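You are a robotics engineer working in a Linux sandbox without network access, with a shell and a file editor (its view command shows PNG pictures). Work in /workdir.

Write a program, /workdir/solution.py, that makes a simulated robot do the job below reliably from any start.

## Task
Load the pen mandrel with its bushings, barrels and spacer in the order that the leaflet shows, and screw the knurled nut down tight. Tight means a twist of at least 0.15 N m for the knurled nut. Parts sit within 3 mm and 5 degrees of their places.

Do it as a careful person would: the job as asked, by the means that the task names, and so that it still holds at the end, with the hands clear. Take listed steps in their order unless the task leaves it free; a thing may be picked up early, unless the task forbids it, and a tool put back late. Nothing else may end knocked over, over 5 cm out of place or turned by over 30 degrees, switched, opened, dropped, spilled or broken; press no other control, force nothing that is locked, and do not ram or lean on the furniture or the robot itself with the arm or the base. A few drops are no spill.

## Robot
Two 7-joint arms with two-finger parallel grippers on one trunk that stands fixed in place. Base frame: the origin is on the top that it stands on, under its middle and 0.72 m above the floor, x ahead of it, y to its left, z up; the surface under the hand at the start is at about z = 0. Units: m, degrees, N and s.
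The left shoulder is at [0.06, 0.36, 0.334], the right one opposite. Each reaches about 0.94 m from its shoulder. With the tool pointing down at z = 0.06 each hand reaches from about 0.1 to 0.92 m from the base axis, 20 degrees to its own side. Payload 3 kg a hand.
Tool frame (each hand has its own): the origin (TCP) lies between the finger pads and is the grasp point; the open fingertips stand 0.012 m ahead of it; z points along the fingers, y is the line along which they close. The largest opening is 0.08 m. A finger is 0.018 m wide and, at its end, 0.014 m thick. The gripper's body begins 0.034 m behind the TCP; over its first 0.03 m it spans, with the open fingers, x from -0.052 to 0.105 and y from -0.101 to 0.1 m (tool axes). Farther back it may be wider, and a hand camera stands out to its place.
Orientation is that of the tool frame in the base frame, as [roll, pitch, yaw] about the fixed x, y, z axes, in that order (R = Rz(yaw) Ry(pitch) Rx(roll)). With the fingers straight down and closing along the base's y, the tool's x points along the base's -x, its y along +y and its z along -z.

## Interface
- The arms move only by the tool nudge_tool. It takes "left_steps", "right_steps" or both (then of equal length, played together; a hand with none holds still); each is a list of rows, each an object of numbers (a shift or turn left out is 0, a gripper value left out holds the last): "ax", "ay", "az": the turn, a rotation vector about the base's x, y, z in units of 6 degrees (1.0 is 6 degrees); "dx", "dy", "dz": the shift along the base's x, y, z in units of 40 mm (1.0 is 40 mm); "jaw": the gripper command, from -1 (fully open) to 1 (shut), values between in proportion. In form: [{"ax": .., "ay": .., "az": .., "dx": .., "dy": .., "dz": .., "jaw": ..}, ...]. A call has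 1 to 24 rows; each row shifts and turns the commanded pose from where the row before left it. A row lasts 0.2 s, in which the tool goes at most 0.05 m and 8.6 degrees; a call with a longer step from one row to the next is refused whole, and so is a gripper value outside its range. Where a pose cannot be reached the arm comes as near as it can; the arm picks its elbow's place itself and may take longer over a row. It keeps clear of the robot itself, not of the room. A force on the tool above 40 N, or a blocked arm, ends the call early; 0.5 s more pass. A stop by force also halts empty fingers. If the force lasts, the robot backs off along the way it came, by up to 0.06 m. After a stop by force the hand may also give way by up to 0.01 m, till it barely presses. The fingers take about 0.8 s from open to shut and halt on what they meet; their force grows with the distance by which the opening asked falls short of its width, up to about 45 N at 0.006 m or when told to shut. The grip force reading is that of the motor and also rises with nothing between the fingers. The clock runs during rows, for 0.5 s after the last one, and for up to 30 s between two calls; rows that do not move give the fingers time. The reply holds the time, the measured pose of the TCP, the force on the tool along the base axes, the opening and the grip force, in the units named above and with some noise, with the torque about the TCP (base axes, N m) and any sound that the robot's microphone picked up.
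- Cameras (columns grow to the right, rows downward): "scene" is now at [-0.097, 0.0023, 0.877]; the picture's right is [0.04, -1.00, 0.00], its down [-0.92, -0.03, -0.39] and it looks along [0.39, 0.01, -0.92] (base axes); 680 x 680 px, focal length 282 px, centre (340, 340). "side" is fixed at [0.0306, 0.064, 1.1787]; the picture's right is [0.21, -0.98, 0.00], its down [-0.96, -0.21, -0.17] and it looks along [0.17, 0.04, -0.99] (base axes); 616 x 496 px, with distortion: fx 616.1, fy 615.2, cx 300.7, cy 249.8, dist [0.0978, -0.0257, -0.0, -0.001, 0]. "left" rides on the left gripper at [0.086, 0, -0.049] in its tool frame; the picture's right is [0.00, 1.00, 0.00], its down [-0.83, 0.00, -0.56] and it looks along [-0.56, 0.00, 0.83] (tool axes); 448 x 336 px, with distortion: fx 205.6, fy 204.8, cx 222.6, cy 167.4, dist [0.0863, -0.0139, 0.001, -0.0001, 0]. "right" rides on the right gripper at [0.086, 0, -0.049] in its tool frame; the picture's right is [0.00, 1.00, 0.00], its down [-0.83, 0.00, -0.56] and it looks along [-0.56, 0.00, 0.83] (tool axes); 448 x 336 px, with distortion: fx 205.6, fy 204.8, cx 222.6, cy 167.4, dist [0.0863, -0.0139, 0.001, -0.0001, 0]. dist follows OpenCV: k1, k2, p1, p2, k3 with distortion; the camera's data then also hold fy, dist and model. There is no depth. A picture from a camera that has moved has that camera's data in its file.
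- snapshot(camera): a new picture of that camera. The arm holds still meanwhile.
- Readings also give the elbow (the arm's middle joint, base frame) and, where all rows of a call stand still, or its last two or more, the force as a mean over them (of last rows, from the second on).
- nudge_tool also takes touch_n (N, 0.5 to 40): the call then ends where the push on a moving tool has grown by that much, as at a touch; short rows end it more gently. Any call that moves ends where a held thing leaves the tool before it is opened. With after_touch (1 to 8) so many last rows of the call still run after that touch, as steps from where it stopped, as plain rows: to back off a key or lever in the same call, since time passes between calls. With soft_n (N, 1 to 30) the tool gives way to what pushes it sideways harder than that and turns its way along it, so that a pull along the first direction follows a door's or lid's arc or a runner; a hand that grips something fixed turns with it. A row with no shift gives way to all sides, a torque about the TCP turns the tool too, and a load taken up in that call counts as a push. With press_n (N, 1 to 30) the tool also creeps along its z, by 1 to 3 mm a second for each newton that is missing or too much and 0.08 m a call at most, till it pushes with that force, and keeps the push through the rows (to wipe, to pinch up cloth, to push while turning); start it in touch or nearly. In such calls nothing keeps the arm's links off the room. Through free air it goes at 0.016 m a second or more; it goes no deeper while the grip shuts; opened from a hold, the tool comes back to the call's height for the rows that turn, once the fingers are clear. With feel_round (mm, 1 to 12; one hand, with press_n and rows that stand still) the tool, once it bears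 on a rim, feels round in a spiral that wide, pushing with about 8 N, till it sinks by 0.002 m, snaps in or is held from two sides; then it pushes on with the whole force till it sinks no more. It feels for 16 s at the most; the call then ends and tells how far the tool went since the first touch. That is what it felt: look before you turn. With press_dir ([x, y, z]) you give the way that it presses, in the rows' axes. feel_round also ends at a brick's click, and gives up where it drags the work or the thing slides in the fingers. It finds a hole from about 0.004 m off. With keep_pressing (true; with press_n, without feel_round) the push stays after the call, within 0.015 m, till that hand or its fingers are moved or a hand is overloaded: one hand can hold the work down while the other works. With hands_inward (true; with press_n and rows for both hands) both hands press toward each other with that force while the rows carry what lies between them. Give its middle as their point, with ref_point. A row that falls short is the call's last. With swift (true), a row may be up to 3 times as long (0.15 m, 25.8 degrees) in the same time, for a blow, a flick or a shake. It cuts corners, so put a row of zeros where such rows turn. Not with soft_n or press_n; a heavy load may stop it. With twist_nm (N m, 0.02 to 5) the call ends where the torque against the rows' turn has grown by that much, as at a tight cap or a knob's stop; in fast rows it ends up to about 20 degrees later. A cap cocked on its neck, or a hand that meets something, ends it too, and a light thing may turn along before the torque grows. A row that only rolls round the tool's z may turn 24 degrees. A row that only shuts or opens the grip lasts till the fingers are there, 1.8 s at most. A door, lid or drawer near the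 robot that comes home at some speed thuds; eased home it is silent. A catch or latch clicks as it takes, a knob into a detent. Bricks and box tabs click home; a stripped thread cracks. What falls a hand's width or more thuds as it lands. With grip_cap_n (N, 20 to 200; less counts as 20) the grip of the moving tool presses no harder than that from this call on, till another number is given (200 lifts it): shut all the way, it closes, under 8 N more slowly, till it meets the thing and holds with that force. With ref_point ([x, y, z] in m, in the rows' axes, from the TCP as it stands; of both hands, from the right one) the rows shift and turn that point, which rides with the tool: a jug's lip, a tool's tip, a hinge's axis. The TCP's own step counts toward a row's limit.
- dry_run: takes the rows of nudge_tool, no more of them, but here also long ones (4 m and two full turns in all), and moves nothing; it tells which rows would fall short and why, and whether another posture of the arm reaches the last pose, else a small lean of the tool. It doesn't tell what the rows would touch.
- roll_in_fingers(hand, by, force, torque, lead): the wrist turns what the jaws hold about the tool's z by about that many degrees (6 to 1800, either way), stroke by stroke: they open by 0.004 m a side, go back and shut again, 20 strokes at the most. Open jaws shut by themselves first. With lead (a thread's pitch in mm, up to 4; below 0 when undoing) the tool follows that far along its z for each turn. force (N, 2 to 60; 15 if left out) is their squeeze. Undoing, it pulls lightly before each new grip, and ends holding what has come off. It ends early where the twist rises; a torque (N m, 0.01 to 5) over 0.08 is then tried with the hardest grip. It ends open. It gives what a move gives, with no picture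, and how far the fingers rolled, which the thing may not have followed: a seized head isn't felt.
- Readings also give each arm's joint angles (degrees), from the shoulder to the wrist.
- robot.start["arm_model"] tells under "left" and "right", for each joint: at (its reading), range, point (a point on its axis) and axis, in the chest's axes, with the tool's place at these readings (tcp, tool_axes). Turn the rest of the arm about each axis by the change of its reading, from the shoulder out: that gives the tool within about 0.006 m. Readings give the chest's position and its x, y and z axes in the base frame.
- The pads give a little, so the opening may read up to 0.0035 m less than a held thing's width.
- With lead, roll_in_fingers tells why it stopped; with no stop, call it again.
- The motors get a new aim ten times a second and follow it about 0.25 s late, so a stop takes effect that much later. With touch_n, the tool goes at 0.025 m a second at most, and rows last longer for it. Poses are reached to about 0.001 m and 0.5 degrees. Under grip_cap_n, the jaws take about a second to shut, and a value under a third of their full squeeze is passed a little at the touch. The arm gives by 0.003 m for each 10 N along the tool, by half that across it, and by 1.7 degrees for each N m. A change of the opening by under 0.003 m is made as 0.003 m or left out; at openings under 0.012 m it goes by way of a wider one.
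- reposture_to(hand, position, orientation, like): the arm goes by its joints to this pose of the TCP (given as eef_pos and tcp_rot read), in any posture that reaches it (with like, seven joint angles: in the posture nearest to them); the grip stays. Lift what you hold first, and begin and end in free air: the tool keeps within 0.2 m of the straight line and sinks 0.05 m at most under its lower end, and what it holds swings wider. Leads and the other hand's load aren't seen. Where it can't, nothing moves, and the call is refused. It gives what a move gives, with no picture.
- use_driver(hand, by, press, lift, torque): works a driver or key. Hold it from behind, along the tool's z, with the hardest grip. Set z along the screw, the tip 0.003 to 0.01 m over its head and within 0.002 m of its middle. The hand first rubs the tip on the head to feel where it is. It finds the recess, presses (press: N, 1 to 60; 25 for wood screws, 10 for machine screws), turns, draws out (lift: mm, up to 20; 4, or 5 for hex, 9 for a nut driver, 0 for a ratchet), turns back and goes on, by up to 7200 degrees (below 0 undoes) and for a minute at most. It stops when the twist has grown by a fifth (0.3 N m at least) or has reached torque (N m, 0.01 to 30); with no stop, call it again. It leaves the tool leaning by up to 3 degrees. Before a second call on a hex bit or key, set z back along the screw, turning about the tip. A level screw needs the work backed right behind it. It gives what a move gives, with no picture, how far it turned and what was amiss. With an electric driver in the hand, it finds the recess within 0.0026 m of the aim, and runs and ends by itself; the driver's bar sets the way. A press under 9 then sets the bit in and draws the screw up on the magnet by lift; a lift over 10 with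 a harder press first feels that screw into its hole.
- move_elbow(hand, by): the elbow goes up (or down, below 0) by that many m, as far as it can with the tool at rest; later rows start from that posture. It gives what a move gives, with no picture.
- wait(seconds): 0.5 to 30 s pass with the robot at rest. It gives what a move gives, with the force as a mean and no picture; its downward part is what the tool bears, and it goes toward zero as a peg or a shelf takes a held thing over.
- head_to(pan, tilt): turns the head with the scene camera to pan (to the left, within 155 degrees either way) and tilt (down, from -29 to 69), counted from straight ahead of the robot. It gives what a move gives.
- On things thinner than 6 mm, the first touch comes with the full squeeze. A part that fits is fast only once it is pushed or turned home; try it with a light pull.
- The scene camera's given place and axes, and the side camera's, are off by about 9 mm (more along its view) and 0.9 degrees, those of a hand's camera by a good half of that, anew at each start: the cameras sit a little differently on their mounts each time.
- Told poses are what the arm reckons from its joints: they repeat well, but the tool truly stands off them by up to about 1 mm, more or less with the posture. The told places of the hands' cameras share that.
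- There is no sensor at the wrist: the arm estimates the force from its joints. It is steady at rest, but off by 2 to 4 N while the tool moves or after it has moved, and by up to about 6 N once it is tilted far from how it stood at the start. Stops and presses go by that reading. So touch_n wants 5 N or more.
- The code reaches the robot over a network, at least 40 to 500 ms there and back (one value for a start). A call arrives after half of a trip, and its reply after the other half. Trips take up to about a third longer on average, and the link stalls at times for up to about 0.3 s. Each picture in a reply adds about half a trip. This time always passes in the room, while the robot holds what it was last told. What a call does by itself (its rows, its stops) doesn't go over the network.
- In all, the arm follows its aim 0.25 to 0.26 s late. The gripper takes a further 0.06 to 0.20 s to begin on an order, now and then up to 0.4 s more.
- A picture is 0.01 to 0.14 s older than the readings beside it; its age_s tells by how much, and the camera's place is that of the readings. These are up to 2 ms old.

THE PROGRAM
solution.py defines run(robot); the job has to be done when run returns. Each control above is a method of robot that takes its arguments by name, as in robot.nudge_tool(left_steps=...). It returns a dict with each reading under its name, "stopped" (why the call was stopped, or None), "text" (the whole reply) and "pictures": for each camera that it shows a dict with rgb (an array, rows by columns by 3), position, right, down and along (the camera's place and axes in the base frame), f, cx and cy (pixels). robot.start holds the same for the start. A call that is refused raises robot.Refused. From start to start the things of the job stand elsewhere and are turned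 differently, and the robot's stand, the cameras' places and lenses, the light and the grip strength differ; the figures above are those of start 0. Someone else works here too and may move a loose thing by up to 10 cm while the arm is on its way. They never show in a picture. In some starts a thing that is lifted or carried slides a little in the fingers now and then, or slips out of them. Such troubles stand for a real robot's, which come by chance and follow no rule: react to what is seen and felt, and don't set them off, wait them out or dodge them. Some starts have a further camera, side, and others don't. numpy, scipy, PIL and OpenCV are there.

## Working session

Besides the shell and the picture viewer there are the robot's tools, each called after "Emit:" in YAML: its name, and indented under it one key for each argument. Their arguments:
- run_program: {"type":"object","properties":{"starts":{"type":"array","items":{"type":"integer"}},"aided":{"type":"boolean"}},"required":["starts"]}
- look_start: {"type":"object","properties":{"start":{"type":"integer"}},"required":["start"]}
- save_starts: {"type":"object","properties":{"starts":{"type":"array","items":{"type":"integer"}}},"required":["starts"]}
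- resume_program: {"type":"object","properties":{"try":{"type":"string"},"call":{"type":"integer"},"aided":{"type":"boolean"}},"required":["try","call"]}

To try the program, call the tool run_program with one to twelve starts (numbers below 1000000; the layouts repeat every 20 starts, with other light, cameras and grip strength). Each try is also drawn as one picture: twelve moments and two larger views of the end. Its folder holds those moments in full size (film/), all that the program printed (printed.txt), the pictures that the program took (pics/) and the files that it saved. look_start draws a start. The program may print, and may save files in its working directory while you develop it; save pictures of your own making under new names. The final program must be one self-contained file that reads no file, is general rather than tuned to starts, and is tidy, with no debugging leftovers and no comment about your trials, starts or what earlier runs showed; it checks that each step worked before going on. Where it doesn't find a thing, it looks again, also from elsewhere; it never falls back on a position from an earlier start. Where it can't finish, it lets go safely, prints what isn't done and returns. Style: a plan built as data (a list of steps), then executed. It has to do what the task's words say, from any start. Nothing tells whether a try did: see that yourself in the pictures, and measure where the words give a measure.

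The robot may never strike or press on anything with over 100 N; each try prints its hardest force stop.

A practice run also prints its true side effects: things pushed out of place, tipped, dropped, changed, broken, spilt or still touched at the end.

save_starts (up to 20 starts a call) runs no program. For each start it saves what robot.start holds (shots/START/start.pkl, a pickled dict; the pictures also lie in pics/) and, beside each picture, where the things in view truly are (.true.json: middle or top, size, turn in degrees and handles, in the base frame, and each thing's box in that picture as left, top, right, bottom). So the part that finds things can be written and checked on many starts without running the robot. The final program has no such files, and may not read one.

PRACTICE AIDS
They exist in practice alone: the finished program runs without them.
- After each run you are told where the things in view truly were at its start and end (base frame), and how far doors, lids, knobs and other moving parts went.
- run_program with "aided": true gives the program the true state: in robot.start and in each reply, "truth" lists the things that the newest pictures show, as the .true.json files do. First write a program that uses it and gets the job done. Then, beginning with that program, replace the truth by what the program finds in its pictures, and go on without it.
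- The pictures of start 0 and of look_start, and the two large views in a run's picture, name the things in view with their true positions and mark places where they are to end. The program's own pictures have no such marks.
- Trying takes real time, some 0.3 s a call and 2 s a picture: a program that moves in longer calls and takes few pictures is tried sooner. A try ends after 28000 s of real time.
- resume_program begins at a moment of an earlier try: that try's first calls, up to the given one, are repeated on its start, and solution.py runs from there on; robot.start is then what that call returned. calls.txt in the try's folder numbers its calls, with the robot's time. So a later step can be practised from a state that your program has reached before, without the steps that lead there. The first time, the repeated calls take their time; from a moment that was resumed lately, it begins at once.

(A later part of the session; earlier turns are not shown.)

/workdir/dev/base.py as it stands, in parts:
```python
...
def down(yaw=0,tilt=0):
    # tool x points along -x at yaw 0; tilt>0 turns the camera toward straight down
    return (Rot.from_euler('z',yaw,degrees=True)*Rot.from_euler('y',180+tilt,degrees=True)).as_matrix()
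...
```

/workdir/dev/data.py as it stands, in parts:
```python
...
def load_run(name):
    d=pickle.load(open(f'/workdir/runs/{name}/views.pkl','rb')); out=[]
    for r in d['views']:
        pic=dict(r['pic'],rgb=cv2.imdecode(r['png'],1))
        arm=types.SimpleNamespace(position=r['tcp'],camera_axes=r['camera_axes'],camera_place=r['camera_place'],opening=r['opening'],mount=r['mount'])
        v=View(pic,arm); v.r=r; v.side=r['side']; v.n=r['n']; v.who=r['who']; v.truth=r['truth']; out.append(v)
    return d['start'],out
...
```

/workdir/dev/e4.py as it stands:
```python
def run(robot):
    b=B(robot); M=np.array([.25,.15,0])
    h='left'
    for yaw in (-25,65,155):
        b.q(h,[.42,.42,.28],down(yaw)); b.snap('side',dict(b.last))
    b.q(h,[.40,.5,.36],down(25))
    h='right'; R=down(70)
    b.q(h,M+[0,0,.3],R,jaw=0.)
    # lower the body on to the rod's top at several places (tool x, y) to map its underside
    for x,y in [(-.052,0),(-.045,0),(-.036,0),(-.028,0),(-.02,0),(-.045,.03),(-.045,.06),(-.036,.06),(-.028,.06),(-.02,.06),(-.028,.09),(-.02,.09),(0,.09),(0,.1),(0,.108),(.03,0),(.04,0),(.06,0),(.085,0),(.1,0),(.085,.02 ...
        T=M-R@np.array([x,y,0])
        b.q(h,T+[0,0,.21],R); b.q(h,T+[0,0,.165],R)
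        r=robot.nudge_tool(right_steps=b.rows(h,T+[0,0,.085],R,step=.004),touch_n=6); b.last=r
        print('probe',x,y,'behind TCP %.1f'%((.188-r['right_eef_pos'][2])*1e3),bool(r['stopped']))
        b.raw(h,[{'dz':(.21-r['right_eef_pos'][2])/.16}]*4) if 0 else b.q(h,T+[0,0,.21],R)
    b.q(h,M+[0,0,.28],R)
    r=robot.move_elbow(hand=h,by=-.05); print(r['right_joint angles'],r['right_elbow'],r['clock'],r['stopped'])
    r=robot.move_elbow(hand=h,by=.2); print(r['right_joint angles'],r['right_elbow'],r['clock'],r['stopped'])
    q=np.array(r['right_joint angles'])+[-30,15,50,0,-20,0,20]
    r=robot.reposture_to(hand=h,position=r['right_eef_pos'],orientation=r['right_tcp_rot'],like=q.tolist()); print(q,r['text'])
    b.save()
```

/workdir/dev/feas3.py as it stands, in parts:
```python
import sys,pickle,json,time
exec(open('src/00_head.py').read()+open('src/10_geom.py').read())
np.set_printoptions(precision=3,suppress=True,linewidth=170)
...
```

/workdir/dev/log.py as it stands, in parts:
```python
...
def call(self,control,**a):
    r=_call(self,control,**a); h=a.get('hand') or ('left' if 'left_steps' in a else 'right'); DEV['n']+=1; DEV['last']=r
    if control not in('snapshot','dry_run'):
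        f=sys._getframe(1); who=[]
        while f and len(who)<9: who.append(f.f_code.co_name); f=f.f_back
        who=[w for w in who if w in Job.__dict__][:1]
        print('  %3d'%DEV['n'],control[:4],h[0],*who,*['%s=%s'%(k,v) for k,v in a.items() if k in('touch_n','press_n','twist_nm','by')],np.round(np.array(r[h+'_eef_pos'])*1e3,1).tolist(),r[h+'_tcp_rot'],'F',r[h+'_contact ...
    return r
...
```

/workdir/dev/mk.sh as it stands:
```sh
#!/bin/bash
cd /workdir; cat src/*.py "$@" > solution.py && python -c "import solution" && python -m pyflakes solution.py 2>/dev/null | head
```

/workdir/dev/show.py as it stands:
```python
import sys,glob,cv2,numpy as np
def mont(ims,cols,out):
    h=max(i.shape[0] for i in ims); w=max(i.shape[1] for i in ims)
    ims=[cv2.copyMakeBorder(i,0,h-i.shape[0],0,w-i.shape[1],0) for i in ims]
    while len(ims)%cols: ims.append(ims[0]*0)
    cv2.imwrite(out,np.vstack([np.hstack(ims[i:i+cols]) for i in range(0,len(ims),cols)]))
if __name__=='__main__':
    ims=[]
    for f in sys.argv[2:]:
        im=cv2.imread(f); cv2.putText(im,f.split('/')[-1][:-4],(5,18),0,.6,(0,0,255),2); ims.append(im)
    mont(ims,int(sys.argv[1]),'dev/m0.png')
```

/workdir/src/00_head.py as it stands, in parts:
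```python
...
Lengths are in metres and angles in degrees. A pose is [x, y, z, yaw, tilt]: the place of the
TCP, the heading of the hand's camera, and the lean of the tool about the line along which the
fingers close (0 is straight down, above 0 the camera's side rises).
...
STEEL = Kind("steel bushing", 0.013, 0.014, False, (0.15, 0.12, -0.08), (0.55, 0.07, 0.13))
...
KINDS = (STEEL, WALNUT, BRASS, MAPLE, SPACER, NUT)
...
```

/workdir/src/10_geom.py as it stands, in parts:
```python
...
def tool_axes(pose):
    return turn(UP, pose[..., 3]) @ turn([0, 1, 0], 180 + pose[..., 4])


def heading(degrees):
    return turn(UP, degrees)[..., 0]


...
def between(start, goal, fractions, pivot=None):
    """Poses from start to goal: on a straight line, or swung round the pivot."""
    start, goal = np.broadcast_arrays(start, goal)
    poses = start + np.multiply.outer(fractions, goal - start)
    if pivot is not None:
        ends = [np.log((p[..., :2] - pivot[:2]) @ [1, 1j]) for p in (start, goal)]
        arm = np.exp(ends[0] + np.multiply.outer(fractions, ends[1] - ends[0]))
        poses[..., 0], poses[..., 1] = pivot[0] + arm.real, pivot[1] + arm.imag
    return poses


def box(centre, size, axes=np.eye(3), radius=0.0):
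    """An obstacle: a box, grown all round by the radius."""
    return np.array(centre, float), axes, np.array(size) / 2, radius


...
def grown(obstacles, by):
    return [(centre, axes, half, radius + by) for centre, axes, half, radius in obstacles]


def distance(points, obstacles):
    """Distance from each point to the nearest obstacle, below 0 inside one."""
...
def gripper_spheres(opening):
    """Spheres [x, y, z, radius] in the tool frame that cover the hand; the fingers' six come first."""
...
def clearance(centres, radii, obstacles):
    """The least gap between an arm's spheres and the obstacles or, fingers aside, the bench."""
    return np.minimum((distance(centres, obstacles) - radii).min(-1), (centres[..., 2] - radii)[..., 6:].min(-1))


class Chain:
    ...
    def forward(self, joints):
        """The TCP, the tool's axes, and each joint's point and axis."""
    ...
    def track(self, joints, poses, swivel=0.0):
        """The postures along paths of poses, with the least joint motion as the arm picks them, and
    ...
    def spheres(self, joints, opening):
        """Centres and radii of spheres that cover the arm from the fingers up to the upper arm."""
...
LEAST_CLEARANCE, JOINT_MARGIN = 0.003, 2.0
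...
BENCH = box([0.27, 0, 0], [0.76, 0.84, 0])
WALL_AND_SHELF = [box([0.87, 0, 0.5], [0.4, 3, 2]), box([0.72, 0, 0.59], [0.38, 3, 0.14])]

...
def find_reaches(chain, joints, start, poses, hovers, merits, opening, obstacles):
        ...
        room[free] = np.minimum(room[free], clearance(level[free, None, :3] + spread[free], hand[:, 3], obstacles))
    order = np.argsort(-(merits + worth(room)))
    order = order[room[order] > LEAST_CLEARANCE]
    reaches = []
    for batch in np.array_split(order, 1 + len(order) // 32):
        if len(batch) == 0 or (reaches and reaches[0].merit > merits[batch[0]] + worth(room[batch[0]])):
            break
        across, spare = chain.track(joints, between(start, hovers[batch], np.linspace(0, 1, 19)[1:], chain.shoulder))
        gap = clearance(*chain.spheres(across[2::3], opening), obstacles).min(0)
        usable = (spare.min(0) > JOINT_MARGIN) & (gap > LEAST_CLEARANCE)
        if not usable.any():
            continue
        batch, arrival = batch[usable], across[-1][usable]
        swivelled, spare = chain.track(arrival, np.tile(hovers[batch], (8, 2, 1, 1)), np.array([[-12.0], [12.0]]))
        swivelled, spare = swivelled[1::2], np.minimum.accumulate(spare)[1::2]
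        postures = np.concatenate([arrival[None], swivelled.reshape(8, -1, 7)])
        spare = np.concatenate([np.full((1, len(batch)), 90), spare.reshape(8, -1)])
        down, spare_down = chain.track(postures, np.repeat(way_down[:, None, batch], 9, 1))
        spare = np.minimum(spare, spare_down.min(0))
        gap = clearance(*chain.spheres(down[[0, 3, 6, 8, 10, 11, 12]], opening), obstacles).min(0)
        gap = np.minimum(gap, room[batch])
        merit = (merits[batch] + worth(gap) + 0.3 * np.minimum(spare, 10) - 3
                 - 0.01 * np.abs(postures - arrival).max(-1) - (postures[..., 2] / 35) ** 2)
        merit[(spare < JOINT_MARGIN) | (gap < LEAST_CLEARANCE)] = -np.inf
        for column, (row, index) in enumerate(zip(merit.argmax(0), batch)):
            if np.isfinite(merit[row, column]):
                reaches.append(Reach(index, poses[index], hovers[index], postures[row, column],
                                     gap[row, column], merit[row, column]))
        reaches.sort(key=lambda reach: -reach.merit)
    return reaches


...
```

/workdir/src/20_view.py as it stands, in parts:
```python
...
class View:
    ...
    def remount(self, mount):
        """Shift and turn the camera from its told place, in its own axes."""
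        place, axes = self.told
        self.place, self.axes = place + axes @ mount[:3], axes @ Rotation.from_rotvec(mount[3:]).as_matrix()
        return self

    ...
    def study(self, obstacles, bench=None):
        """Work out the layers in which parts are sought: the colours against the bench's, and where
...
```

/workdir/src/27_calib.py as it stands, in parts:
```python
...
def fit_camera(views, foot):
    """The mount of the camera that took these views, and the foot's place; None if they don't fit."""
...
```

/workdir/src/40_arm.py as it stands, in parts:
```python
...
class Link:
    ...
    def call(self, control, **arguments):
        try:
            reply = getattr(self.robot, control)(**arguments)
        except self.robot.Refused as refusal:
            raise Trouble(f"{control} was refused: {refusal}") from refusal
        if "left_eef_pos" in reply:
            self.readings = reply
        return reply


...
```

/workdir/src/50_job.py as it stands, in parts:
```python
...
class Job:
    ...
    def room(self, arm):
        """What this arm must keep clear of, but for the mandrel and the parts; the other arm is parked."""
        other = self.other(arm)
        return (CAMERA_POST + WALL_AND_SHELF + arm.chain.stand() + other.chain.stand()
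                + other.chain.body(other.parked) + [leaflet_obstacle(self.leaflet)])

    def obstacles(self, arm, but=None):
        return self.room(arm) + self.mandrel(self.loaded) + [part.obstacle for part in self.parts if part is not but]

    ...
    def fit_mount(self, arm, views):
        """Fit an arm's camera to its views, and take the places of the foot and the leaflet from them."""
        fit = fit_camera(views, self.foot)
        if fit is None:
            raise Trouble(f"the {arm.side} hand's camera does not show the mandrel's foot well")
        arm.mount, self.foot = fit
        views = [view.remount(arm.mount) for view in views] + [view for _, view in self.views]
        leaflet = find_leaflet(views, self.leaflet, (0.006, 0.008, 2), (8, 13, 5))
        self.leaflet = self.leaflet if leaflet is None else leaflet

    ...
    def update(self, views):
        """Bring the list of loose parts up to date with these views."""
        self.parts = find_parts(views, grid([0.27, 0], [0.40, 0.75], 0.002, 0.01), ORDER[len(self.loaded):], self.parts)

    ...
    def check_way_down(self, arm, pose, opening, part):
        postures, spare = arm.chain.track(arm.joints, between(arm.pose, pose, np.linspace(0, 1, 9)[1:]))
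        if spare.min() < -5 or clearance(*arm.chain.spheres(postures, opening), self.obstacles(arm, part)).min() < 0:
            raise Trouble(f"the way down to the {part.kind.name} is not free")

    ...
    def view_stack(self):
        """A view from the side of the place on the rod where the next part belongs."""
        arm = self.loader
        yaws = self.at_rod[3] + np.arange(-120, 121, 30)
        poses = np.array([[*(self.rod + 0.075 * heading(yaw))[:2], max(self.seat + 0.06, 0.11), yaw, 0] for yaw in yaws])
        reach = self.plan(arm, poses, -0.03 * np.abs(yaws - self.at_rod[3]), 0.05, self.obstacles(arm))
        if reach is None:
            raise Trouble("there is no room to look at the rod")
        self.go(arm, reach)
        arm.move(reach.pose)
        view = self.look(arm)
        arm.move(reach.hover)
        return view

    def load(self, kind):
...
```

```bash
cd /workdir && cut -c1-210 runs/010_start1/printed.txt | grep -v "^ *[0-9]* repo" | head -150
```

```text
STEP park the arms
    1 nudg l park_both [379.6, 500.4, 380.5] [179.9, 0.0, -155.9] F [-0.8, 0.7, 2.2] Tz -0.11 w 0.0799 t 4.0 
    3 nudg r park_both [379.5, -500.6, 379.6] [-179.9, -0.1, 156.2] F [0.8, 0.6, 0.5] Tz 0.05 w 0.0799 t 7.7 
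STEP find the mandrel and the leaflet
    5 head r find_mandrel [379.5, -500.4, 379.7] [-179.8, -0.1, 156.2] F [1.1, -0.1, 0.3] Tz 0.07 w 0.0799 t 10.2 
STEP calibrate the hands' cameras
      plan right calibrate 42 ([0.194, -0.013, 0.255, -31.146, 10.0], 'gap 53 merit -5') 0.2s
    7 nudg r go [193.5, -13.2, 254.7] [180.0, -9.9, 148.8] F [0.3, -0.3, 0.8] Tz 0.06 w 0.0799 t 14.9 
   10 nudg r calibrate [194.4, -13.1, 255.0] [179.9, -10.0, 148.7] F [-0.3, -0.6, 0.8] Tz 0.01 w 0.0799 t 18.7 
      plan right calibrate 42 ([0.194, -0.013, 0.255, 48.854, 0.0], 'gap 46 merit -0') 0.3s
   12 nudg r go [194.9, -12.9, 254.8] [180.0, 0.1, -131.2] F [0.2, 0.4, -0.5] Tz 0.07 w 0.0799 t 22.5 
   13 nudg r calibrate [194.5, -12.8, 254.8] [180.0, 0.1, -131.2] F [0.2, 0.6, -0.4] Tz 0.09 w 0.05 t 23.7 
      plan right calibrate 42 ([0.194, -0.013, 0.255, 138.854, 0.0], 'gap 53 merit -1') 0.3s
   15 nudg r go [195.2, -12.7, 254.9] [179.8, 0.1, -41.0] F [0.2, 0.0, -0.8] Tz -0.04 w 0.05 t 27.7 
   16 nudg r calibrate [195.2, -12.7, 254.8] [179.8, 0.1, -41.1] F [0.2, 0.0, -0.8] Tz -0.06 w 0.0299 t 28.8 
      plan right calibrate 42 ([0.194, -0.013, 0.255, 228.854, 0.0], 'gap 53 merit -2') 0.3s
   18 nudg r go [195.2, -12.9, 254.8] [180.0, 0.0, 49.0] F [-0.2, 0.0, -0.5] Tz -0.04 w 0.0299 t 32.8 
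   20 nudg r calibrate [194.3, -13.6, 255.4] [-180.0, 0.1, 48.8] F [0.3, -0.2, 0.3] Tz -0.07 w 0.05 t 35.1 
      plan right scan 68 ([0.163, 0.02, 0.255, 60.0, 30.0], 'gap 54 merit 3') 0.3s
   22 nudg r go [167.0, 16.1, 255.3] [179.9, -26.3, -99.7] F [0.0, -0.8, -0.4] Tz 0.17 w 0.05 t 41.5 
   23 nudg r go [163.0, 20.2, 255.4] [-179.9, -29.7, -120.0] F [-0.2, 0.0, -0.9] Tz 0.24 w 0.05 t 42.9 
   25 nudg r scan [163.0, 20.3, 255.2] [-179.8, -29.7, -119.9] F [-0.3, -0.1, -0.4] Tz 0.2 w 0.0799 t 45.4 
      plan right scan 68 ([0.363, 0.02, 0.255, 60.0, 30.0], 'gap 70 merit 3') 0.4s
   27 nudg r go [363.4, 19.8, 255.6] [-179.9, -29.8, -119.9] F [-0.2, -0.2, 0.6] Tz 0.26 w 0.0799 t 48.1 
   28 nudg r scan [363.0, 19.9, 255.6] [-179.9, -29.7, -119.9] F [-0.2, -0.2, 0.6] Tz 0.26 w 0.0799 t 49.0 
      plan right scan 68 ([0.363, -0.23, 0.255, 60.0, 30.0], 'gap 70 merit 2') 0.3s
   30 nudg r go [362.9, -230.5, 255.0] [-179.9, -29.7, -119.9] F [-0.3, 1.4, 0.7] Tz 0.29 w 0.0799 t 52.0 
   31 nudg r scan [362.9, -230.1, 255.0] [-179.8, -29.7, -119.9] F [-0.3, 1.4, 0.7] Tz 0.27 w 0.0799 t 52.9 
      plan right scan 68 ([0.193, -0.18, 0.255, 60.0, 30.0], 'gap 98 merit 3') 0.2s
   33 nudg r go [193.6, -180.3, 255.4] [-179.8, -29.7, -119.9] F [0.7, -0.7, -0.1] Tz 0.17 w 0.0799 t 55.4 
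   34 nudg r scan [193.8, -180.3, 255.3] [-179.8, -29.7, -119.9] F [0.8, -0.7, -0.1] Tz 0.17 w 0.0799 t 56.2 
      plan left calibrate 42 ([0.199, 0.0, 0.255, -178.866, 0.0], 'gap 53 merit -1') 0.3s
      plan right park 1 ([0.38, -0.5, 0.38, -24.0, 0.0], 'gap 91 merit -0') 0.1s
   36 nudg r park [379.5, -500.3, 380.2] [-179.9, 0.3, 155.8] F [0.7, 0.5, 1.1] Tz 0.12 w 0.0799 t 61.2 
   39 nudg l go [319.1, 86.5, 284.9] [179.8, 0.0, 49.7] F [-1.3, 1.1, 3.1] Tz -0.06 w 0.0799 t 69.2 
   40 nudg l go [198.7, 0.7, 255.4] [-179.9, -0.2, 1.3] F [-0.3, 0.3, 1.1] Tz 0.04 w 0.0799 t 71.5 
   42 nudg l calibrate [199.2, -0.3, 254.8] [-179.9, -0.1, 0.8] F [1.2, -0.8, 1.2] Tz 0.02 w 0.0799 t 73.6 
      plan left calibrate 42 ([0.199, 0.0, 0.255, -88.866, 0.0], 'gap 53 merit -0') 0.3s
   44 nudg l go [199.6, -0.3, 254.5] [-179.9, 0.0, 91.0] F [-1.1, 0.8, 0.4] Tz -0.15 w 0.0799 t 77.6 
   46 nudg l calibrate [199.5, 0.0, 255.0] [-179.9, 0.0, 90.9] F [-3.3, 0.5, 2.1] Tz -0.17 w 0.05 t 79.9 
      plan left calibrate 42 ([0.199, 0.0, 0.255, 1.134, 0.0], 'gap 53 merit -1') 0.3s
   48 nudg l go [199.6, 0.0, 254.8] [-179.9, 0.0, -178.8] F [-1.8, 2.1, 1.9] Tz -0.12 w 0.05 t 83.9 
   50 nudg l calibrate [199.3, 0.0, 254.8] [-180.0, 0.0, -178.9] F [-1.4, 2.0, 2.0] Tz -0.1 w 0.0299 t 86.2 
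      plan left calibrate 42 ([0.199, 0.0, 0.255, 61.134, 10.0], 'gap 53 merit -8') 0.1s
   52 nudg l go [199.7, 0.5, 254.3] [-179.8, -10.1, -118.7] F [-0.7, 1.9, 2.0] Tz -0.01 w 0.0299 t 89.2 
   54 nudg l calibrate [198.8, 0.1, 254.9] [-179.8, -10.1, -118.8] F [-2.9, 0.3, 1.6] Tz -0.02 w 0.05 t 91.8 
      plan left scan 68 ([0.15, -0.025, 0.255, -90.0, 30.0], 'gap 43 merit 3') 0.3s
   56 nudg l go [150.2, -25.3, 254.6] [-180.0, -29.9, 90.1] F [0.6, -2.4, 1.4] Tz -0.13 w 0.05 t 98.3 
   58 nudg l scan [150.1, -25.3, 254.6] [180.0, -29.9, 90.2] F [0.2, -2.6, 0.6] Tz -0.11 w 0.0799 t 100.9 
      plan left scan 68 ([0.362, -0.022, 0.255, -60.0, 30.0], 'gap 48 merit 3') 0.3s
   60 nudg l go [363.0, -22.3, 254.5] [180.0, -30.0, 119.9] F [-2.8, 1.0, 0.6] Tz -0.1 w 0.0799 t 103.6 
   61 nudg l scan [362.6, -22.5, 254.6] [179.9, -30.0, 119.8] F [-2.6, 0.9, 0.2] Tz -0.11 w 0.0799 t 104.4 
      plan left scan 68 ([0.362, 0.228, 0.255, -60.0, 30.0], 'gap 71 merit 2') 0.3s
   63 nudg l go [361.8, 227.7, 254.5] [180.0, -30.0, 119.8] F [-0.6, -1.8, 0.8] Tz -0.14 w 0.0799 t 107.4 
   65 nudg l scan [362.1, 227.9, 255.0] [179.9, -30.0, 119.8] F [-2.3, -1.0, 3.6] Tz -0.24 w 0.0799 t 109.7 
      plan left scan 68 ([0.192, 0.178, 0.255, -60.0, 30.0], 'gap 98 merit 3') 0.2s
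   67 nudg l go [192.2, 178.1, 254.7] [179.9, -30.0, 119.8] F [-2.6, -2.2, 2.7] Tz -0.27 w 0.0799 t 112.2 
   68 nudg l scan [192.4, 178.1, 254.8] [179.9, -30.0, 119.8] F [-2.6, -2.0, 2.7] Tz -0.28 w 0.0799 t 113.0 
      plan left calibrate 5 ([0.2, 0.0, 0.16, -90.124, 0.0], 'gap 70 merit -1') 0.1s
STEP find the parts
STEP make room round the rod
      plan left straight_reach 72 ([0.22, 0.096, 0.014, -80.0, 0.0], 'gap 24 merit -6') 0.2s
STEP load the steel bushing
      plan left straight_reach 72 ([0.22, 0.096, 0.014, -80.0, 0.0], 'gap 24 merit -6') 0.3s
      plan left straight_reach 72 ([0.321, -0.18, 0.014, -130.0, 0.0], 'gap 14 merit -8') 0.2s
   70 nudg l go [220.1, 95.1, 255.3] [179.9, 0.0, 100.0] F [0.6, -0.7, 1.9] Tz -0.05 w 0.0799 t 123.5 
   72 nudg l pick [220.1, 95.8, 255.2] [179.9, 0.0, 100.0] F [-0.7, -0.1, 2.8] Tz 0.11 w 0.0262 t 126.5 
TROUBLE the way down to the steel bushing is not free
   74 wait r recover [379.7, -499.7, 379.9] [-179.9, 0.2, 155.9] F [0.6, -0.8, 0.3] Tz 0.18 w 0.0799 t 129.7 
      plan left straight_reach 72 ([0.22, 0.096, 0.014, 40.0, 0.0], 'gap 9 merit -16') 0.6s
      plan left straight_reach 72 ([0.321, -0.18, 0.014, -130.0, 0.0], 'gap 14 merit -8') 0.2s
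   76 nudg l go [321.4, -179.8, 254.8] [-179.9, -0.3, 49.8] F [-2.6, 0.3, 1.1] Tz -0.05 w 0.0262 t 134.1 
   78 nudg l pick [321.3, -179.6, 254.9] [179.9, -0.2, 49.9] F [-2.9, -0.4, 1.1] Tz 0.13 w 0.0262 t 136.3 
   80 nudg l pick [322.0, -179.2, 103.7] [179.9, 0.0, 49.9] F [1.2, -0.1, 2.9] Tz -0.01 w 0.0262 t 139.4 
   82 nudg l pick [322.5, -179.2, 49.3] [179.9, 0.0, 50.0] F [0.2, 0.4, 4.2] Tz -0.02 w 0.0262 t 142.4 
   84 nudg l pick touch_n=12 [322.1, -179.8, 13.6] [179.9, 0.0, 50.0] F [-0.8, 0.3, 2.3] Tz 0.08 w 0.0262 t 146.8 
   85 nudg l pick [322.1, -179.7, 13.7] [179.9, 0.0, 50.0] F [-1.0, 0.3, 2.5] Tz 0.07 w 0.0122 t 148.0 
   86 nudg l pick [322.2, -179.5, 255.4] [179.9, 0.0, 49.9] F [-1.7, 0.3, 2.4] Tz -0.02 w 0.0122 t 151.1 
      HELD [0.322, -0.18, 0.249] -118.0 0 off model mm [-0.6  0.2 -0.3]
      plan left go_to_rod 1 ([0.2, 0.0, 0.16, -90.124, 0.0], 'gap 70 merit -0') 0.0s
   88 nudg l go [200.2, -0.4, 255.6] [180.0, 0.0, 90.0] F [-0.3, 2.4, 1.4] Tz -0.04 w 0.0122 t 154.8 
      HELD [0.2, -0.001, 0.249] -78.0 0 off model mm [-0.7 -0.2 -0.1]
   90 nudg l aim_at_rod touch_n=12 [200.0, 0.3, 205.1] [180.0, 0.0, 90.0] F [0.3, -0.4, 1.7] Tz -0.06 w 0.0122 t 158.4 
   91 nudg l aim_at_rod touch_n=12 [200.3, 0.1, 205.7] [180.0, 0.0, 90.0] F [-1.9, -1.3, 1.6] Tz 0.14 w 0.0122 t 160.7 
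   92 nudg l thread_on touch_n=10 [200.0, 0.2, 195.9] [180.0, 0.0, 90.0] F [0.1, 1.0, 3.0] Tz -0.02 w 0.0122 t 162.7 
      HELD [0.2, 0.0, 0.189] -78.0 0 off model mm [-0.3  0.   0.2]
   94 nudg l load touch_n=12 [200.4, -0.3, 159.7] [180.0, 0.0, 90.0] F [1.0, -0.7, 4.5] Tz 0.14 w 0.0122 t 165.4 
   seat gap 0.11200035650377829
   95 nudg l let_go [200.4, -0.3, 159.7] [180.0, 0.0, 90.0] F [1.3, -0.9, 4.7] Tz 0.14 w 0.0262 t 166.5 heard: thud
   96 nudg l load [199.7, -0.3, 255.0] [180.0, 0.0, 90.0] F [0.9, 1.4, 2.0] Tz 0.12 w 0.0262 t 168.0 
      plan left view_stack 9 None 0.0s
TROUBLE there is no room to look at the rod
   97 wait r recover [379.7, -499.7, 379.9] [-179.9, 0.2, 156.0] F [0.4, -1.1, 0.6] Tz 0.22 w 0.0799 t 170.7 
      plan left straight_reach 72 ([0.22, 0.095, 0.014, -110.0, 0.0], 'gap 20 merit -9') 0.7s
      plan left park 1 ([0.38, 0.5, 0.38, 24.0, 0.0], 'gap 96 merit -0') 0.1s
   99 nudg l park [380.1, 500.0, 380.2] [-180.0, 0.1, -155.6] F [-1.2, 0.3, 4.0] Tz -0.11 w 0.0262 t 176.8 
  102 nudg l go [220.0, 95.8, 255.4] [-180.0, 0.0, 69.8] F [-0.9, 0.3, 2.6] Tz 0.1 w 0.0262 t 184.4 
  103 nudg l pick [220.1, 95.6, 255.4] [180.0, 0.0, 69.9] F [-0.5, -0.5, 2.9] Tz 0.2 w 0.0262 t 185.3 
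TROUBLE the way down to the steel bushing is not free
  105 wait r recover [379.7, -499.8, 379.9] [-179.9, 0.2, 155.9] F [0.1, -1.0, 0.9] Tz 0.23 w 0.0799 t 188.8 
      plan left straight_reach 72 ([0.221, 0.096, 0.014, -230.0, 0.0], 'gap 12 merit -13') 0.6s
  107 nudg l go [220.1, 95.7, 255.7] [179.8, -0.1, -50.0] F [-0.5, -1.0, 1.7] Tz 0.09 w 0.0262 t 194.8 
  109 nudg l pick [220.7, 95.6, 255.2] [179.8, -0.1, -49.9] F [-1.5, 0.4, 3.7] Tz -0.08 w 0.0262 t 197.3 
TROUBLE the way down to the steel bushing is not free
  111 wait r recover [379.7, -499.7, 379.9] [-179.9, 0.2, 156.0] F [0.1, -1.0, 0.9] Tz 0.24 w 0.0799 t 201.0 
      plan left straight_reach 72 ([0.221, 0.096, 0.014, -40.0, 0.0], 'gap 9 merit -18') 0.5s
      plan left park 1 ([0.38, 0.5, 0.38, 24.0, 0.0], 'gap 95 merit -0') 0.1s
  113 nudg l park [387.4, 303.9, 329.8] [-179.9, -0.2, 101.2] F [-1.0, 2.0, 3.9] Tz -0.06 w 0.0262 t 207.7 
  114 nudg l park [379.7, 500.8, 380.7] [-179.9, -0.1, -156.0] F [-1.0, 0.8, 1.6] Tz -0.02 w 0.0262 t 211.5 
  117 nudg l go [220.9, 95.6, 255.3] [-179.9, -0.1, 139.9] F [-0.1, 0.6, 2.5] Tz 0.15 w 0.0262 t 217.6 
  121 nudg l pick [221.2, 95.8, 255.1] [-179.9, 0.0, 139.9] F [-0.7, -0.8, 1.5] Tz 0.01 w 0.0262 t 222.6 
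TROUBLE the way down to the steel bushing is not free
  123 wait r recover [379.7, -499.8, 379.9] [-179.9, 0.2, 155.9] F [0.5, -0.5, 0.5] Tz 0.23 w 0.0799 t 225.9 
      plan left straight_reach 72 ([0.22, 0.095, 0.014, -110.0, 0.0], 'gap 20 merit -22') 0.6s
      plan left park 1 None 0.0s
  128 nudg l park [379.8, 500.2, 379.2] [-179.8, -0.3, -155.8] F [-0.7, 2.8, 0.2] Tz -0.01 w 0.0262 t 234.7 
  129 nudg l go [219.9, 95.6, 254.7] [179.8, -0.2, 69.8] F [-0.7, 0.7, 4.1] Tz -0.02 w 0.0262 t 239.5 
  132 nudg l pick [220.3, 95.7, 255.1] [179.8, -0.1, 69.9] F [-2.0, 1.4, 2.1] Tz -0.01 w 0.0262 t 243.3 
TROUBLE the way down to the steel bushing is not free
  134 wait r recover [379.7, -499.8, 379.9] [-179.9, 0.2, 155.9] F [0.1, -0.5, 0.4] Tz 0.22 w 0.0799 t 247.0 
      plan left straight_reach 72 ([0.221, 0.095, 0.014, 40.0, 0.0], 'gap 9 merit -17') 0.6s
  136 nudg l go [220.4, 95.5, 254.9] [-179.8, -0.1, -139.9] F [0.6, -0.6, 2.0] Tz -0.03 w 0.0262 t 253.9 
  138 nudg l pick [220.8, 95.5, 255.0] [-179.8, 0.0, -140.1] F [-0.6, 1.8, 2.8] Tz 0.02 w 0.0262 t 256.3 
TROUBLE the way down to the steel bushing is not free
  140 wait r recover [379.7, -499.8, 379.9] [-179.9, 0.2, 155.9] F [-0.2, -0.7, 0.4] Tz 0.22 w 0.0799 t 259.8 
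      plan left straight_reach 72 ([0.22, 0.095, 0.014, -250.0, 0.0], 'gap 19 merit -24') 0.5s
      plan left move_aside 2376 ([0.22, 0.095, 0.016, 50.0, 20.0], 'gap 15 merit -13') 2.2s
      plan right move_aside 2376 ([0.22, 0.095, 0.016, 110.0, 20.0], 'gap 21 merit -6') 1.1s
      plan left park 1 None 0.0s
  143 nudg l park [220.9, 95.5, 255.0] [-179.9, -0.2, 70.0] F [0.0, 1.1, 1.9] Tz 0.07 w 0.0262 t 271.1 
      plan left park 1 ([0.38, 0.5, 0.38, 24.0, 0.0], 'gap 96 merit -0') 0.1s
  144 nudg l park [380.7, 499.4, 380.0] [179.9, 0.3, -155.9] F [-1.2, 0.3, 1.4] Tz -0.02 w 0.0262 t 276.1 
  147 nudg r go [451.9, -302.7, 339.0] [-179.8, -6.6, -160.2] F [0.0, -1.5, -0.2] Tz 0.12 w 0.0799 t 281.4 the right wrist leant on something, up to 25 N | stops so far: 1 | stopped in row 9 (right hand): the a
TROUBLE the right hand did not get where it was sent: stopped in row 9 (right hand): the arm was blocked; the commanded pose is now the measured one
not done: load the steel bushing
real s 205
```

```bash
cd /workdir && cut -c1-210 runs/010_start0/printed.txt | head -30
```

```text
STEP park the arms
    1 nudg l park_both [379.6, 500.1, 379.6] [-180.0, 0.1, -155.8] F [-1.4, 0.2, -0.5] Tz -0.14 w 0.08 t 1.6 
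    2 nudg r park_both [380.1, -500.0, 379.8] [180.0, -0.1, 156.0] F [2.2, 0.9, 0.1] Tz 0.1 w 0.08 t 3.4 
    3 repo r park_both [379.9, -499.6, 380.2] [180.0, -0.1, 156.0] F [1.7, 0.8, 0.4] Tz -0.02 w 0.08 t 4.5 
STEP find the mandrel and the leaflet
    4 head r find_mandrel [379.8, -499.7, 380.3] [180.0, -0.1, 156.0] F [1.7, 0.8, 0.3] Tz -0.02 w 0.08 t 5.7 
STEP calibrate the hands' cameras
      plan left calibrate 42 ([0.253, 0.131, 0.255, -159.793, 0.0], 'gap 40 merit -6') 0.2s
    6 nudg l go [308.7, 178.2, 278.0] [180.0, -0.2, 54.3] F [-1.6, 1.5, -2.4] Tz -0.03 w 0.08 t 11.6 
    7 nudg l go [253.2, 131.3, 255.3] [-179.9, -0.1, 20.3] F [-1.2, 1.2, -2.1] Tz 0.03 w 0.08 t 13.4 
    8 nudg l calibrate [253.3, 131.4, 255.4] [-179.9, -0.1, 20.4] F [-1.2, 1.0, -2.2] Tz 0.03 w 0.08 t 14.2 
      plan left calibrate 42 ([0.228, 0.162, 0.255, -69.793, 10.0], 'gap 53 merit -3') 0.2s
   10 nudg l go [228.2, 161.8, 255.7] [179.9, -9.9, 110.2] F [-1.5, -0.4, 0.2] Tz -0.2 w 0.08 t 18.0 
   11 repo l go [227.5, 161.6, 254.9] [179.9, -9.9, 110.0] F [-0.9, 0.0, -1.3] Tz -0.22 w 0.08 t 19.2 
   12 nudg l calibrate [227.5, 161.6, 254.9] [179.9, -9.9, 110.0] F [-0.8, -0.1, -1.5] Tz -0.21 w 0.05 t 20.5 
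      plan left calibrate 42 ([0.228, 0.162, 0.255, 20.207, 10.0], 'gap 53 merit -5') 0.2s
   14 nudg l go [227.8, 161.9, 254.3] [179.9, -9.9, -159.7] F [-2.0, 2.3, -1.0] Tz -0.01 w 0.05 t 24.3 
   15 nudg l calibrate [227.7, 161.9, 254.7] [179.9, -9.9, -159.7] F [-2.3, 2.9, -0.5] Tz -0.05 w 0.03 t 25.3 
      plan left calibrate 42 ([0.253, 0.131, 0.255, 90.207, 10.0], 'gap 48 merit -12') 0.3s
   17 nudg l go [253.1, 131.3, 254.8] [180.0, -9.8, -89.8] F [-1.0, 1.1, 0.2] Tz -0.03 w 0.03 t 28.6 
   18 repo l go [253.1, 131.5, 254.8] [179.9, -9.8, -89.9] F [-0.6, 1.2, 1.3] Tz -0.06 w 0.03 t 29.7 
   19 nudg l calibrate [253.2, 131.6, 254.9] [179.9, -9.8, -89.9] F [-0.6, 1.1, 1.5] Tz -0.07 w 0.05 t 30.9 
      plan left scan 68 ([0.162, -0.021, 0.255, -60.0, 30.0], 'gap 91 merit 3') 0.3s
   21 nudg l go [162.0, -21.2, 255.1] [180.0, -30.0, 120.0] F [-0.1, 2.7, -1.4] Tz -0.04 w 0.05 t 37.1 
   22 repo l go [162.0, -21.1, 255.2] [180.0, -30.0, 120.1] F [-1.4, 2.9, -1.6] Tz -0.07 w 0.05 t 38.5 
   23 nudg l scan [162.1, -21.1, 255.1] [180.0, -30.0, 120.1] F [-1.2, 3.1, -1.4] Tz -0.06 w 0.08 t 39.7 
      plan left scan 68 ([0.362, -0.021, 0.255, -60.0, 30.0], 'gap 45 merit 3') 0.3s
   25 nudg l go [362.4, -20.4, 255.1] [180.0, -30.0, 120.1] F [-1.4, 1.2, -1.3] Tz -0.16 w 0.08 t 42.3 
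   26 repo l go [362.1, -20.9, 255.1] [-180.0, -30.0, 120.2] F [-0.8, 1.7, -1.7] Tz -0.14 w 0.08 t 43.3 
   27 nudg l scan [362.2, -21.5, 255.2] [-180.0, -30.0, 120.1] F [-1.5, 1.6, -1.0] Tz -0.13 w 0.08 t 44.1 
```

```bash
cd /workdir && cat > dev/t8.py <<'E'
from data import *
for name in ('010_start0','010_start1'):
    st,V=load_run(name)
    last=None
    for v in V:
        cur=(tuple(np.round(v.r['foot'],3)),tuple(np.round(v.r['leaflet'],3)))
        if cur!=last: print(name,v.n,v.who,*[np.array(c) for c in cur]); last=cur
    print([ (t['name'],t['centre'],t['yaw']) for v in V for t in v.truth if 'leaflet' in t['name']][:1])
E
python dev/t8.py
```

```text
010_start0 9 calibrate [0.228 0.162 1.44 ] [ 0.478  0.073 -2.72 ]
010_start0 24 look [0.25  0.15  0.361] [ 0.501  0.063 -4.08 ]
[('pen mandrel leaflet', [0.594, 0.052, 0.133], -93.0)]
010_start1 11 calibrate [ 0.194 -0.013  0.96 ] [ 0.475 -0.124 -1.44 ]
010_start1 26 look [0.199 0.    0.416] [ 0.479 -0.111 -0.96 ]
010_start1 43 calibrate [0.199 0.    0.153] [ 0.477 -0.112 -0.96 ]
010_start1 59 look [ 0.2   -0.    -0.185] [ 0.477 -0.112 -0.96 ]
010_start1 73 look [ 0.2    0.    -0.124] [ 0.477 -0.112 -0.96 ]
[('pen mandrel leaflet', [0.571, -0.113, 0.133], -91.0)]
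```

View /workdir/runs/010_start1/film.png

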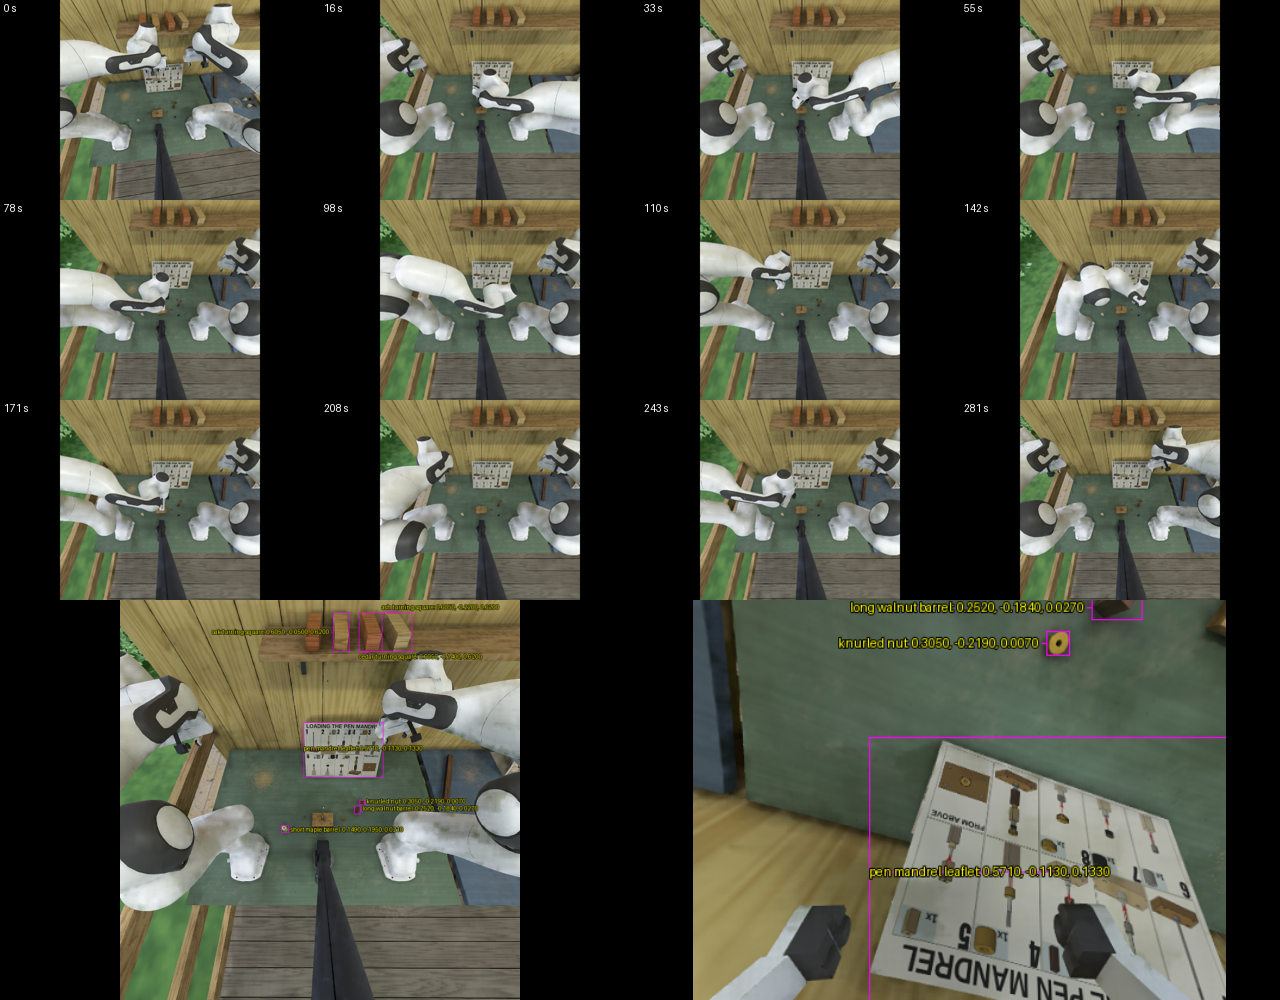

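```bash
cd /workdir && cat > dev/sim.py <<'E'
from data import *
class FakeRobot:
    class Refused(Exception): pass
    def __init__(s,n): s.start=pickle.load(open(f'/workdir/shots/{n%40}/start.pkl','rb'))
def put(job,arm,joints):
    joints=np.array(joints,float)
    tcp,tool,_,_=arm.chain.forward(joints); r=dict(job.link.readings)
    r[arm.side+'_eef_pos']=tcp; r[arm.side+'_tcp_rot']=Rotation.from_matrix(tool).as_euler('xyz',degrees=True); r[arm.side+'_joint angles']=joints
    job.link.readings=r; arm.last_yaw=np.degrees(np.arctan2(*(tcp-arm.chain.shoulder)[1::-1]))-joints[6]*0+(joints[0]+joints[2]-joints[6]-np.degrees(np.arctan2(*(tcp-arm.chain.shoulder)[1::-1])))+45*(arm.side=='left'); arm.last_yaw=arm.pose[3]
def job_at(name,n):
    st,V=load_run(name); v=[v for v in V if v.n<=n][-1]; s=int(name.split('start')[1])
    job=Job(FakeRobot(s)); job.foot,job.leaflet=v.r['foot'],v.r['leaflet']
    for a in job.arms: put(job,a,v.r['joints'][a.side])
    job.loaded=[[k for k in KINDS if k.name==x][0] for x in v.r['loaded']]
    return job,V,v
def nearest(centres,radii,obs):
    g=np.array([distance(centres,[o])-radii for o in obs]); i=np.unravel_index(g.argmin(),g.shape); return 'gap %.1f mm obstacle %d %s sphere %s'%(g.min()*1e3,i[0],obs[i[0]][0],i[1:])
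E
cat > dev/t8.py <<'E'
from sim import *
job,V,v=job_at('010_start1',73); arm=job.arms[0]; job.loader=arm
print(arm.pose,arm.joints,[a.chain.at for a in job.arms])
job.views=[(job.arms[x.side=='right'],x.remount([y for y in V if y.side==x.side][-1].r['mount'])) for x in V if x.n<70]
job.update([job.study(a,x) for a,x in job.views]); print([(p.kind.name,p.centre,round(p.score,2)) for p in job.parts])
job.update([job.study(arm,v)]); print([(p.kind.name,p.centre,round(p.score,2)) for p in job.parts])
part=[p for p in job.parts if p.centre[1]>0 and p.kind is STEEL][0]
pose=np.array([.22,.096,.0135,-80,0])
postures,spare=arm.chain.track(arm.joints,between(arm.pose,pose,np.linspace(0,1,9)[1:])); print(spare); print(postures)
print(nearest(*arm.chain.spheres(postures,.026),job.obstacles(arm,part)))
job,V,v=job_at('010_start0',40); arm=job.arms[1]; print(arm.pose,arm.joints)
pose=np.array([.25,.15,.255,50,0]); hand=gripper_spheres(.08)
print(nearest(pose[:3]+hand[:,:3]@tool_axes(pose).T,hand[:,3],grown(job.obstacles(arm),.015)))
postures,spare=arm.chain.track(arm.joints,between(arm.pose,pose,np.linspace(0,1,19)[1:],arm.chain.shoulder)); print(spare)
print(nearest(*arm.chain.spheres(postures,.08),grown(job.obstacles(arm),.015)))
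E
python dev/t8.py
```

```text
[  0.22    0.096   0.255 280.09   -0.032] [ 76.9 -40.6 -19.9 166.  -16.   53.9  -8.8] [array([ 34.68, -10.78,  10.12, 120.01,   1.98,  70.62,  43.95]), array([  3.16, -43.13,   4.81, 137.8 ,   3.37,  85.34,   6.25])]
[('steel bushing', array([0.22 , 0.096, 0.007]), np.float64(1.31)), ('long walnut barrel', array([ 0.252, -0.183,  0.026]), np.float64(1.09)), ('brass bushing', array([ 0.207, -0.113,  0.006]), np.float64(1.74)), ('short maple barrel', array([0.149, 0.196, 0.021]), np.float64(1.36)), ('steel bushing', array([ 0.321, -0.179,  0.007]), np.float64(1.28)), ('spacer', array([ 0.144, -0.18 ,  0.006]), np.float64(1.46)), ('knurled nut', array([ 0.304, -0.218,  0.007]), np.float64(1.56))]
[('steel bushing', array([0.22 , 0.096, 0.007]), np.float64(1.19)), ('long walnut barrel', array([ 0.252, -0.183,  0.026]), np.float64(1.09)), ('brass bushing', array([ 0.207, -0.113,  0.006]), np.float64(1.74)), ('short maple barrel', array([0.149, 0.196, 0.021]), np.float64(1.36)), ('steel bushing', array([ 0.321, -0.179,  0.007]), np.float64(1.28)), ('spacer', array([ 0.144, -0.18 ,  0.006]), np.float64(1.46)), ('knurled nut', array([ 0.304, -0.218,  0.007]), np.float64(1.56))]
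[   6.163    5.093    4.822    4.22     4.113  -33.299  -69.8   -108.455]
[[  85.218  -38.724  -30.863  167.837  -24.949   49.483  -47.885]
 [  93.403  -36.422  -42.29   168.907  -34.274   45.165  -87.062]
 [ 102.083  -33.583  -54.388  169.178  -43.559   40.748 -126.393]
 [ 112.184  -30.263  -67.644  168.647  -52.489   36.016 -165.804]
 [ 125.163  -27.082  -83.243  167.26   -61.232   31.078 -204.887]
 [ 141.046  -26.962 -101.466  164.748  -71.683   27.929 -242.299]
 [ 152.49   -32.47  -115.328  161.338  -83.883   29.222 -278.8  ]
 [ 159.065  -39.032 -123.916  157.923  -93.721   31.59  -317.455]]
gap 5.1 mm obstacle 37 [0.2   0.    0.092] sphere (np.int64(5), np.int64(17))
[  0.379  -0.5     0.38  -24.031   0.2  ] [-23.1 -37.8  -0.5 146.8  -0.2  71.2   0.6]
gap 43.4 mm obstacle 14 [0.06  0.36  0.334] sphere (np.int64(23),)
[27.499 27.897 28.399 27.627 26.715 25.937 25.312 24.86  24.604 24.571 24.79  25.298 26.141 27.376 29.07  31.291 29.924 26.641]
gap -2.0 mm obstacle 5 [0.72 0.   0.59] sphere (np.int64(7), np.int64(35))
```

```bash
cd /workdir && python - <<'E'
import re
s=open('dev/sim.py').read()
i=s.index("arm.last_yaw=np.degrees"); j=s.index("; arm.last_yaw=arm.pose[3]")
s=s[:i]+"arm.last_yaw=(joints[0]+joints[2]-joints[6])*(1 if arm.side=='right' else -1)"+s[j:]
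open('dev/sim.py','w').write(s)
E
python dev/t8.py | sed -n '1p;4,13p'
```

```text
[  0.22    0.096   0.255 -79.91   -0.032] [ 76.9 -40.6 -19.9 166.  -16.   53.9  -8.8] [array([ 34.68, -10.78,  10.12, 120.01,   1.98,  70.62,  43.95]), array([  3.16, -43.13,   4.81, 137.8 ,   3.37,  85.34,   6.25])]
[  5.616   3.77    2.542   1.963   1.992   2.57  -90.     10.797]
[[ 76.835 -36.452 -21.212 168.384 -16.974  47.419  -8.76 ]
 [ 76.989 -31.17  -22.527 170.23  -17.84   40.334  -8.703]
 [ 77.552 -24.725 -23.912 171.458 -18.292  32.692  -8.787]
 [ 78.857 -17.199 -25.467 172.037 -17.775  24.611  -9.317]
 [ 81.788  -8.785 -27.537 172.008 -14.581  16.287 -11.423]
 [ 87.55    0.446 -28.309 171.43    1.497   8.179 -22.222]
 [ 79.592  10.091 -10.439 167.71   37.709   2.991 -48.353]
 [ 63.601  18.84    7.864 163.203  53.379  -3.14  -62.292]]
gap 24.0 mm obstacle 35 [0.2  0.   0.01] sphere (np.int64(7), np.int64(4))
```

```bash
cd /workdir && python - <<'E'
def sub(f,a,b,n=1):
    s=open(f).read(); assert s.count(a)>=1,(f,a); open(f,'w').write(s.replace(a,b) if n==0 else s.replace(a,b,n))
g='src/10_geom.py'
sub(g,'''    """Poses from start to goal: on a straight line, or swung round the pivot."""''','''    """Poses from start to goal: on a straight line, or swung round the pivot, but not out towards the wall."""''')
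sub(g,'''        poses[..., 0], poses[..., 1] = pivot[0] + arm.real, pivot[1] + arm.imag
''','''        poses[..., 0] = np.minimum(pivot[0] + arm.real, np.maximum(np.maximum(start, goal)[..., 0], 0.38))
        poses[..., 1] = pivot[1] + arm.imag
''')
sub(g,"box([0.72, 0, 0.59], [0.38, 3, 0.14])","box([0.70, 0, 0.59], [0.38, 3, 0.14])")
sub(g,'''        gap = clearance(*chain.spheres(across[2::3], opening), obstacles).min(0)
        usable = (spare.min(0) > JOINT_MARGIN) & (gap > LEAST_CLEARANCE)
''','''        gap = clearance(*chain.spheres(across[1::2], opening), obstacles).min(0)
        usable = (spare.min(0) > JOINT_MARGIN) & (gap > LEAST_CLEARANCE)
        room[batch] = np.minimum(room[batch], gap)
''')
sub(g,'''                 - 0.01 * np.abs(postures - arrival).max(-1) - (postures[..., 2] / 35) ** 2)''','''                 - 0.01 * np.abs(postures - arrival).max(-1) - (postures[..., 2] / 35) ** 2
                 - (np.ptp(down[..., 4], axis=0) / 25) ** 2)''')
j='src/50_job.py'
sub(j,'''        postures, spare = arm.chain.track(arm.joints, between(arm.pose, pose, np.linspace(0, 1, 9)[1:]))
        if spare.min() < -5 or clearance(''','''        postures = arm.chain.track(arm.joints, between(arm.pose, pose, np.linspace(0, 1, 17)[1:]))[0]
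        if clearance(''')
sub(j,"(self.rod + 0.075 * heading(yaw))","(self.rod - 0.075 * heading(yaw))")
sub(j,"        fit = fit_camera(views, self.foot)\n","        fit = fit_camera(views, self.foot) if views else None\n")
sub('src/00_head.py',"the heading of the hand's camera,","the heading in which the hand's camera looks,")
E
dev/mk.sh dev/log.py
```

```text
(no output)
```

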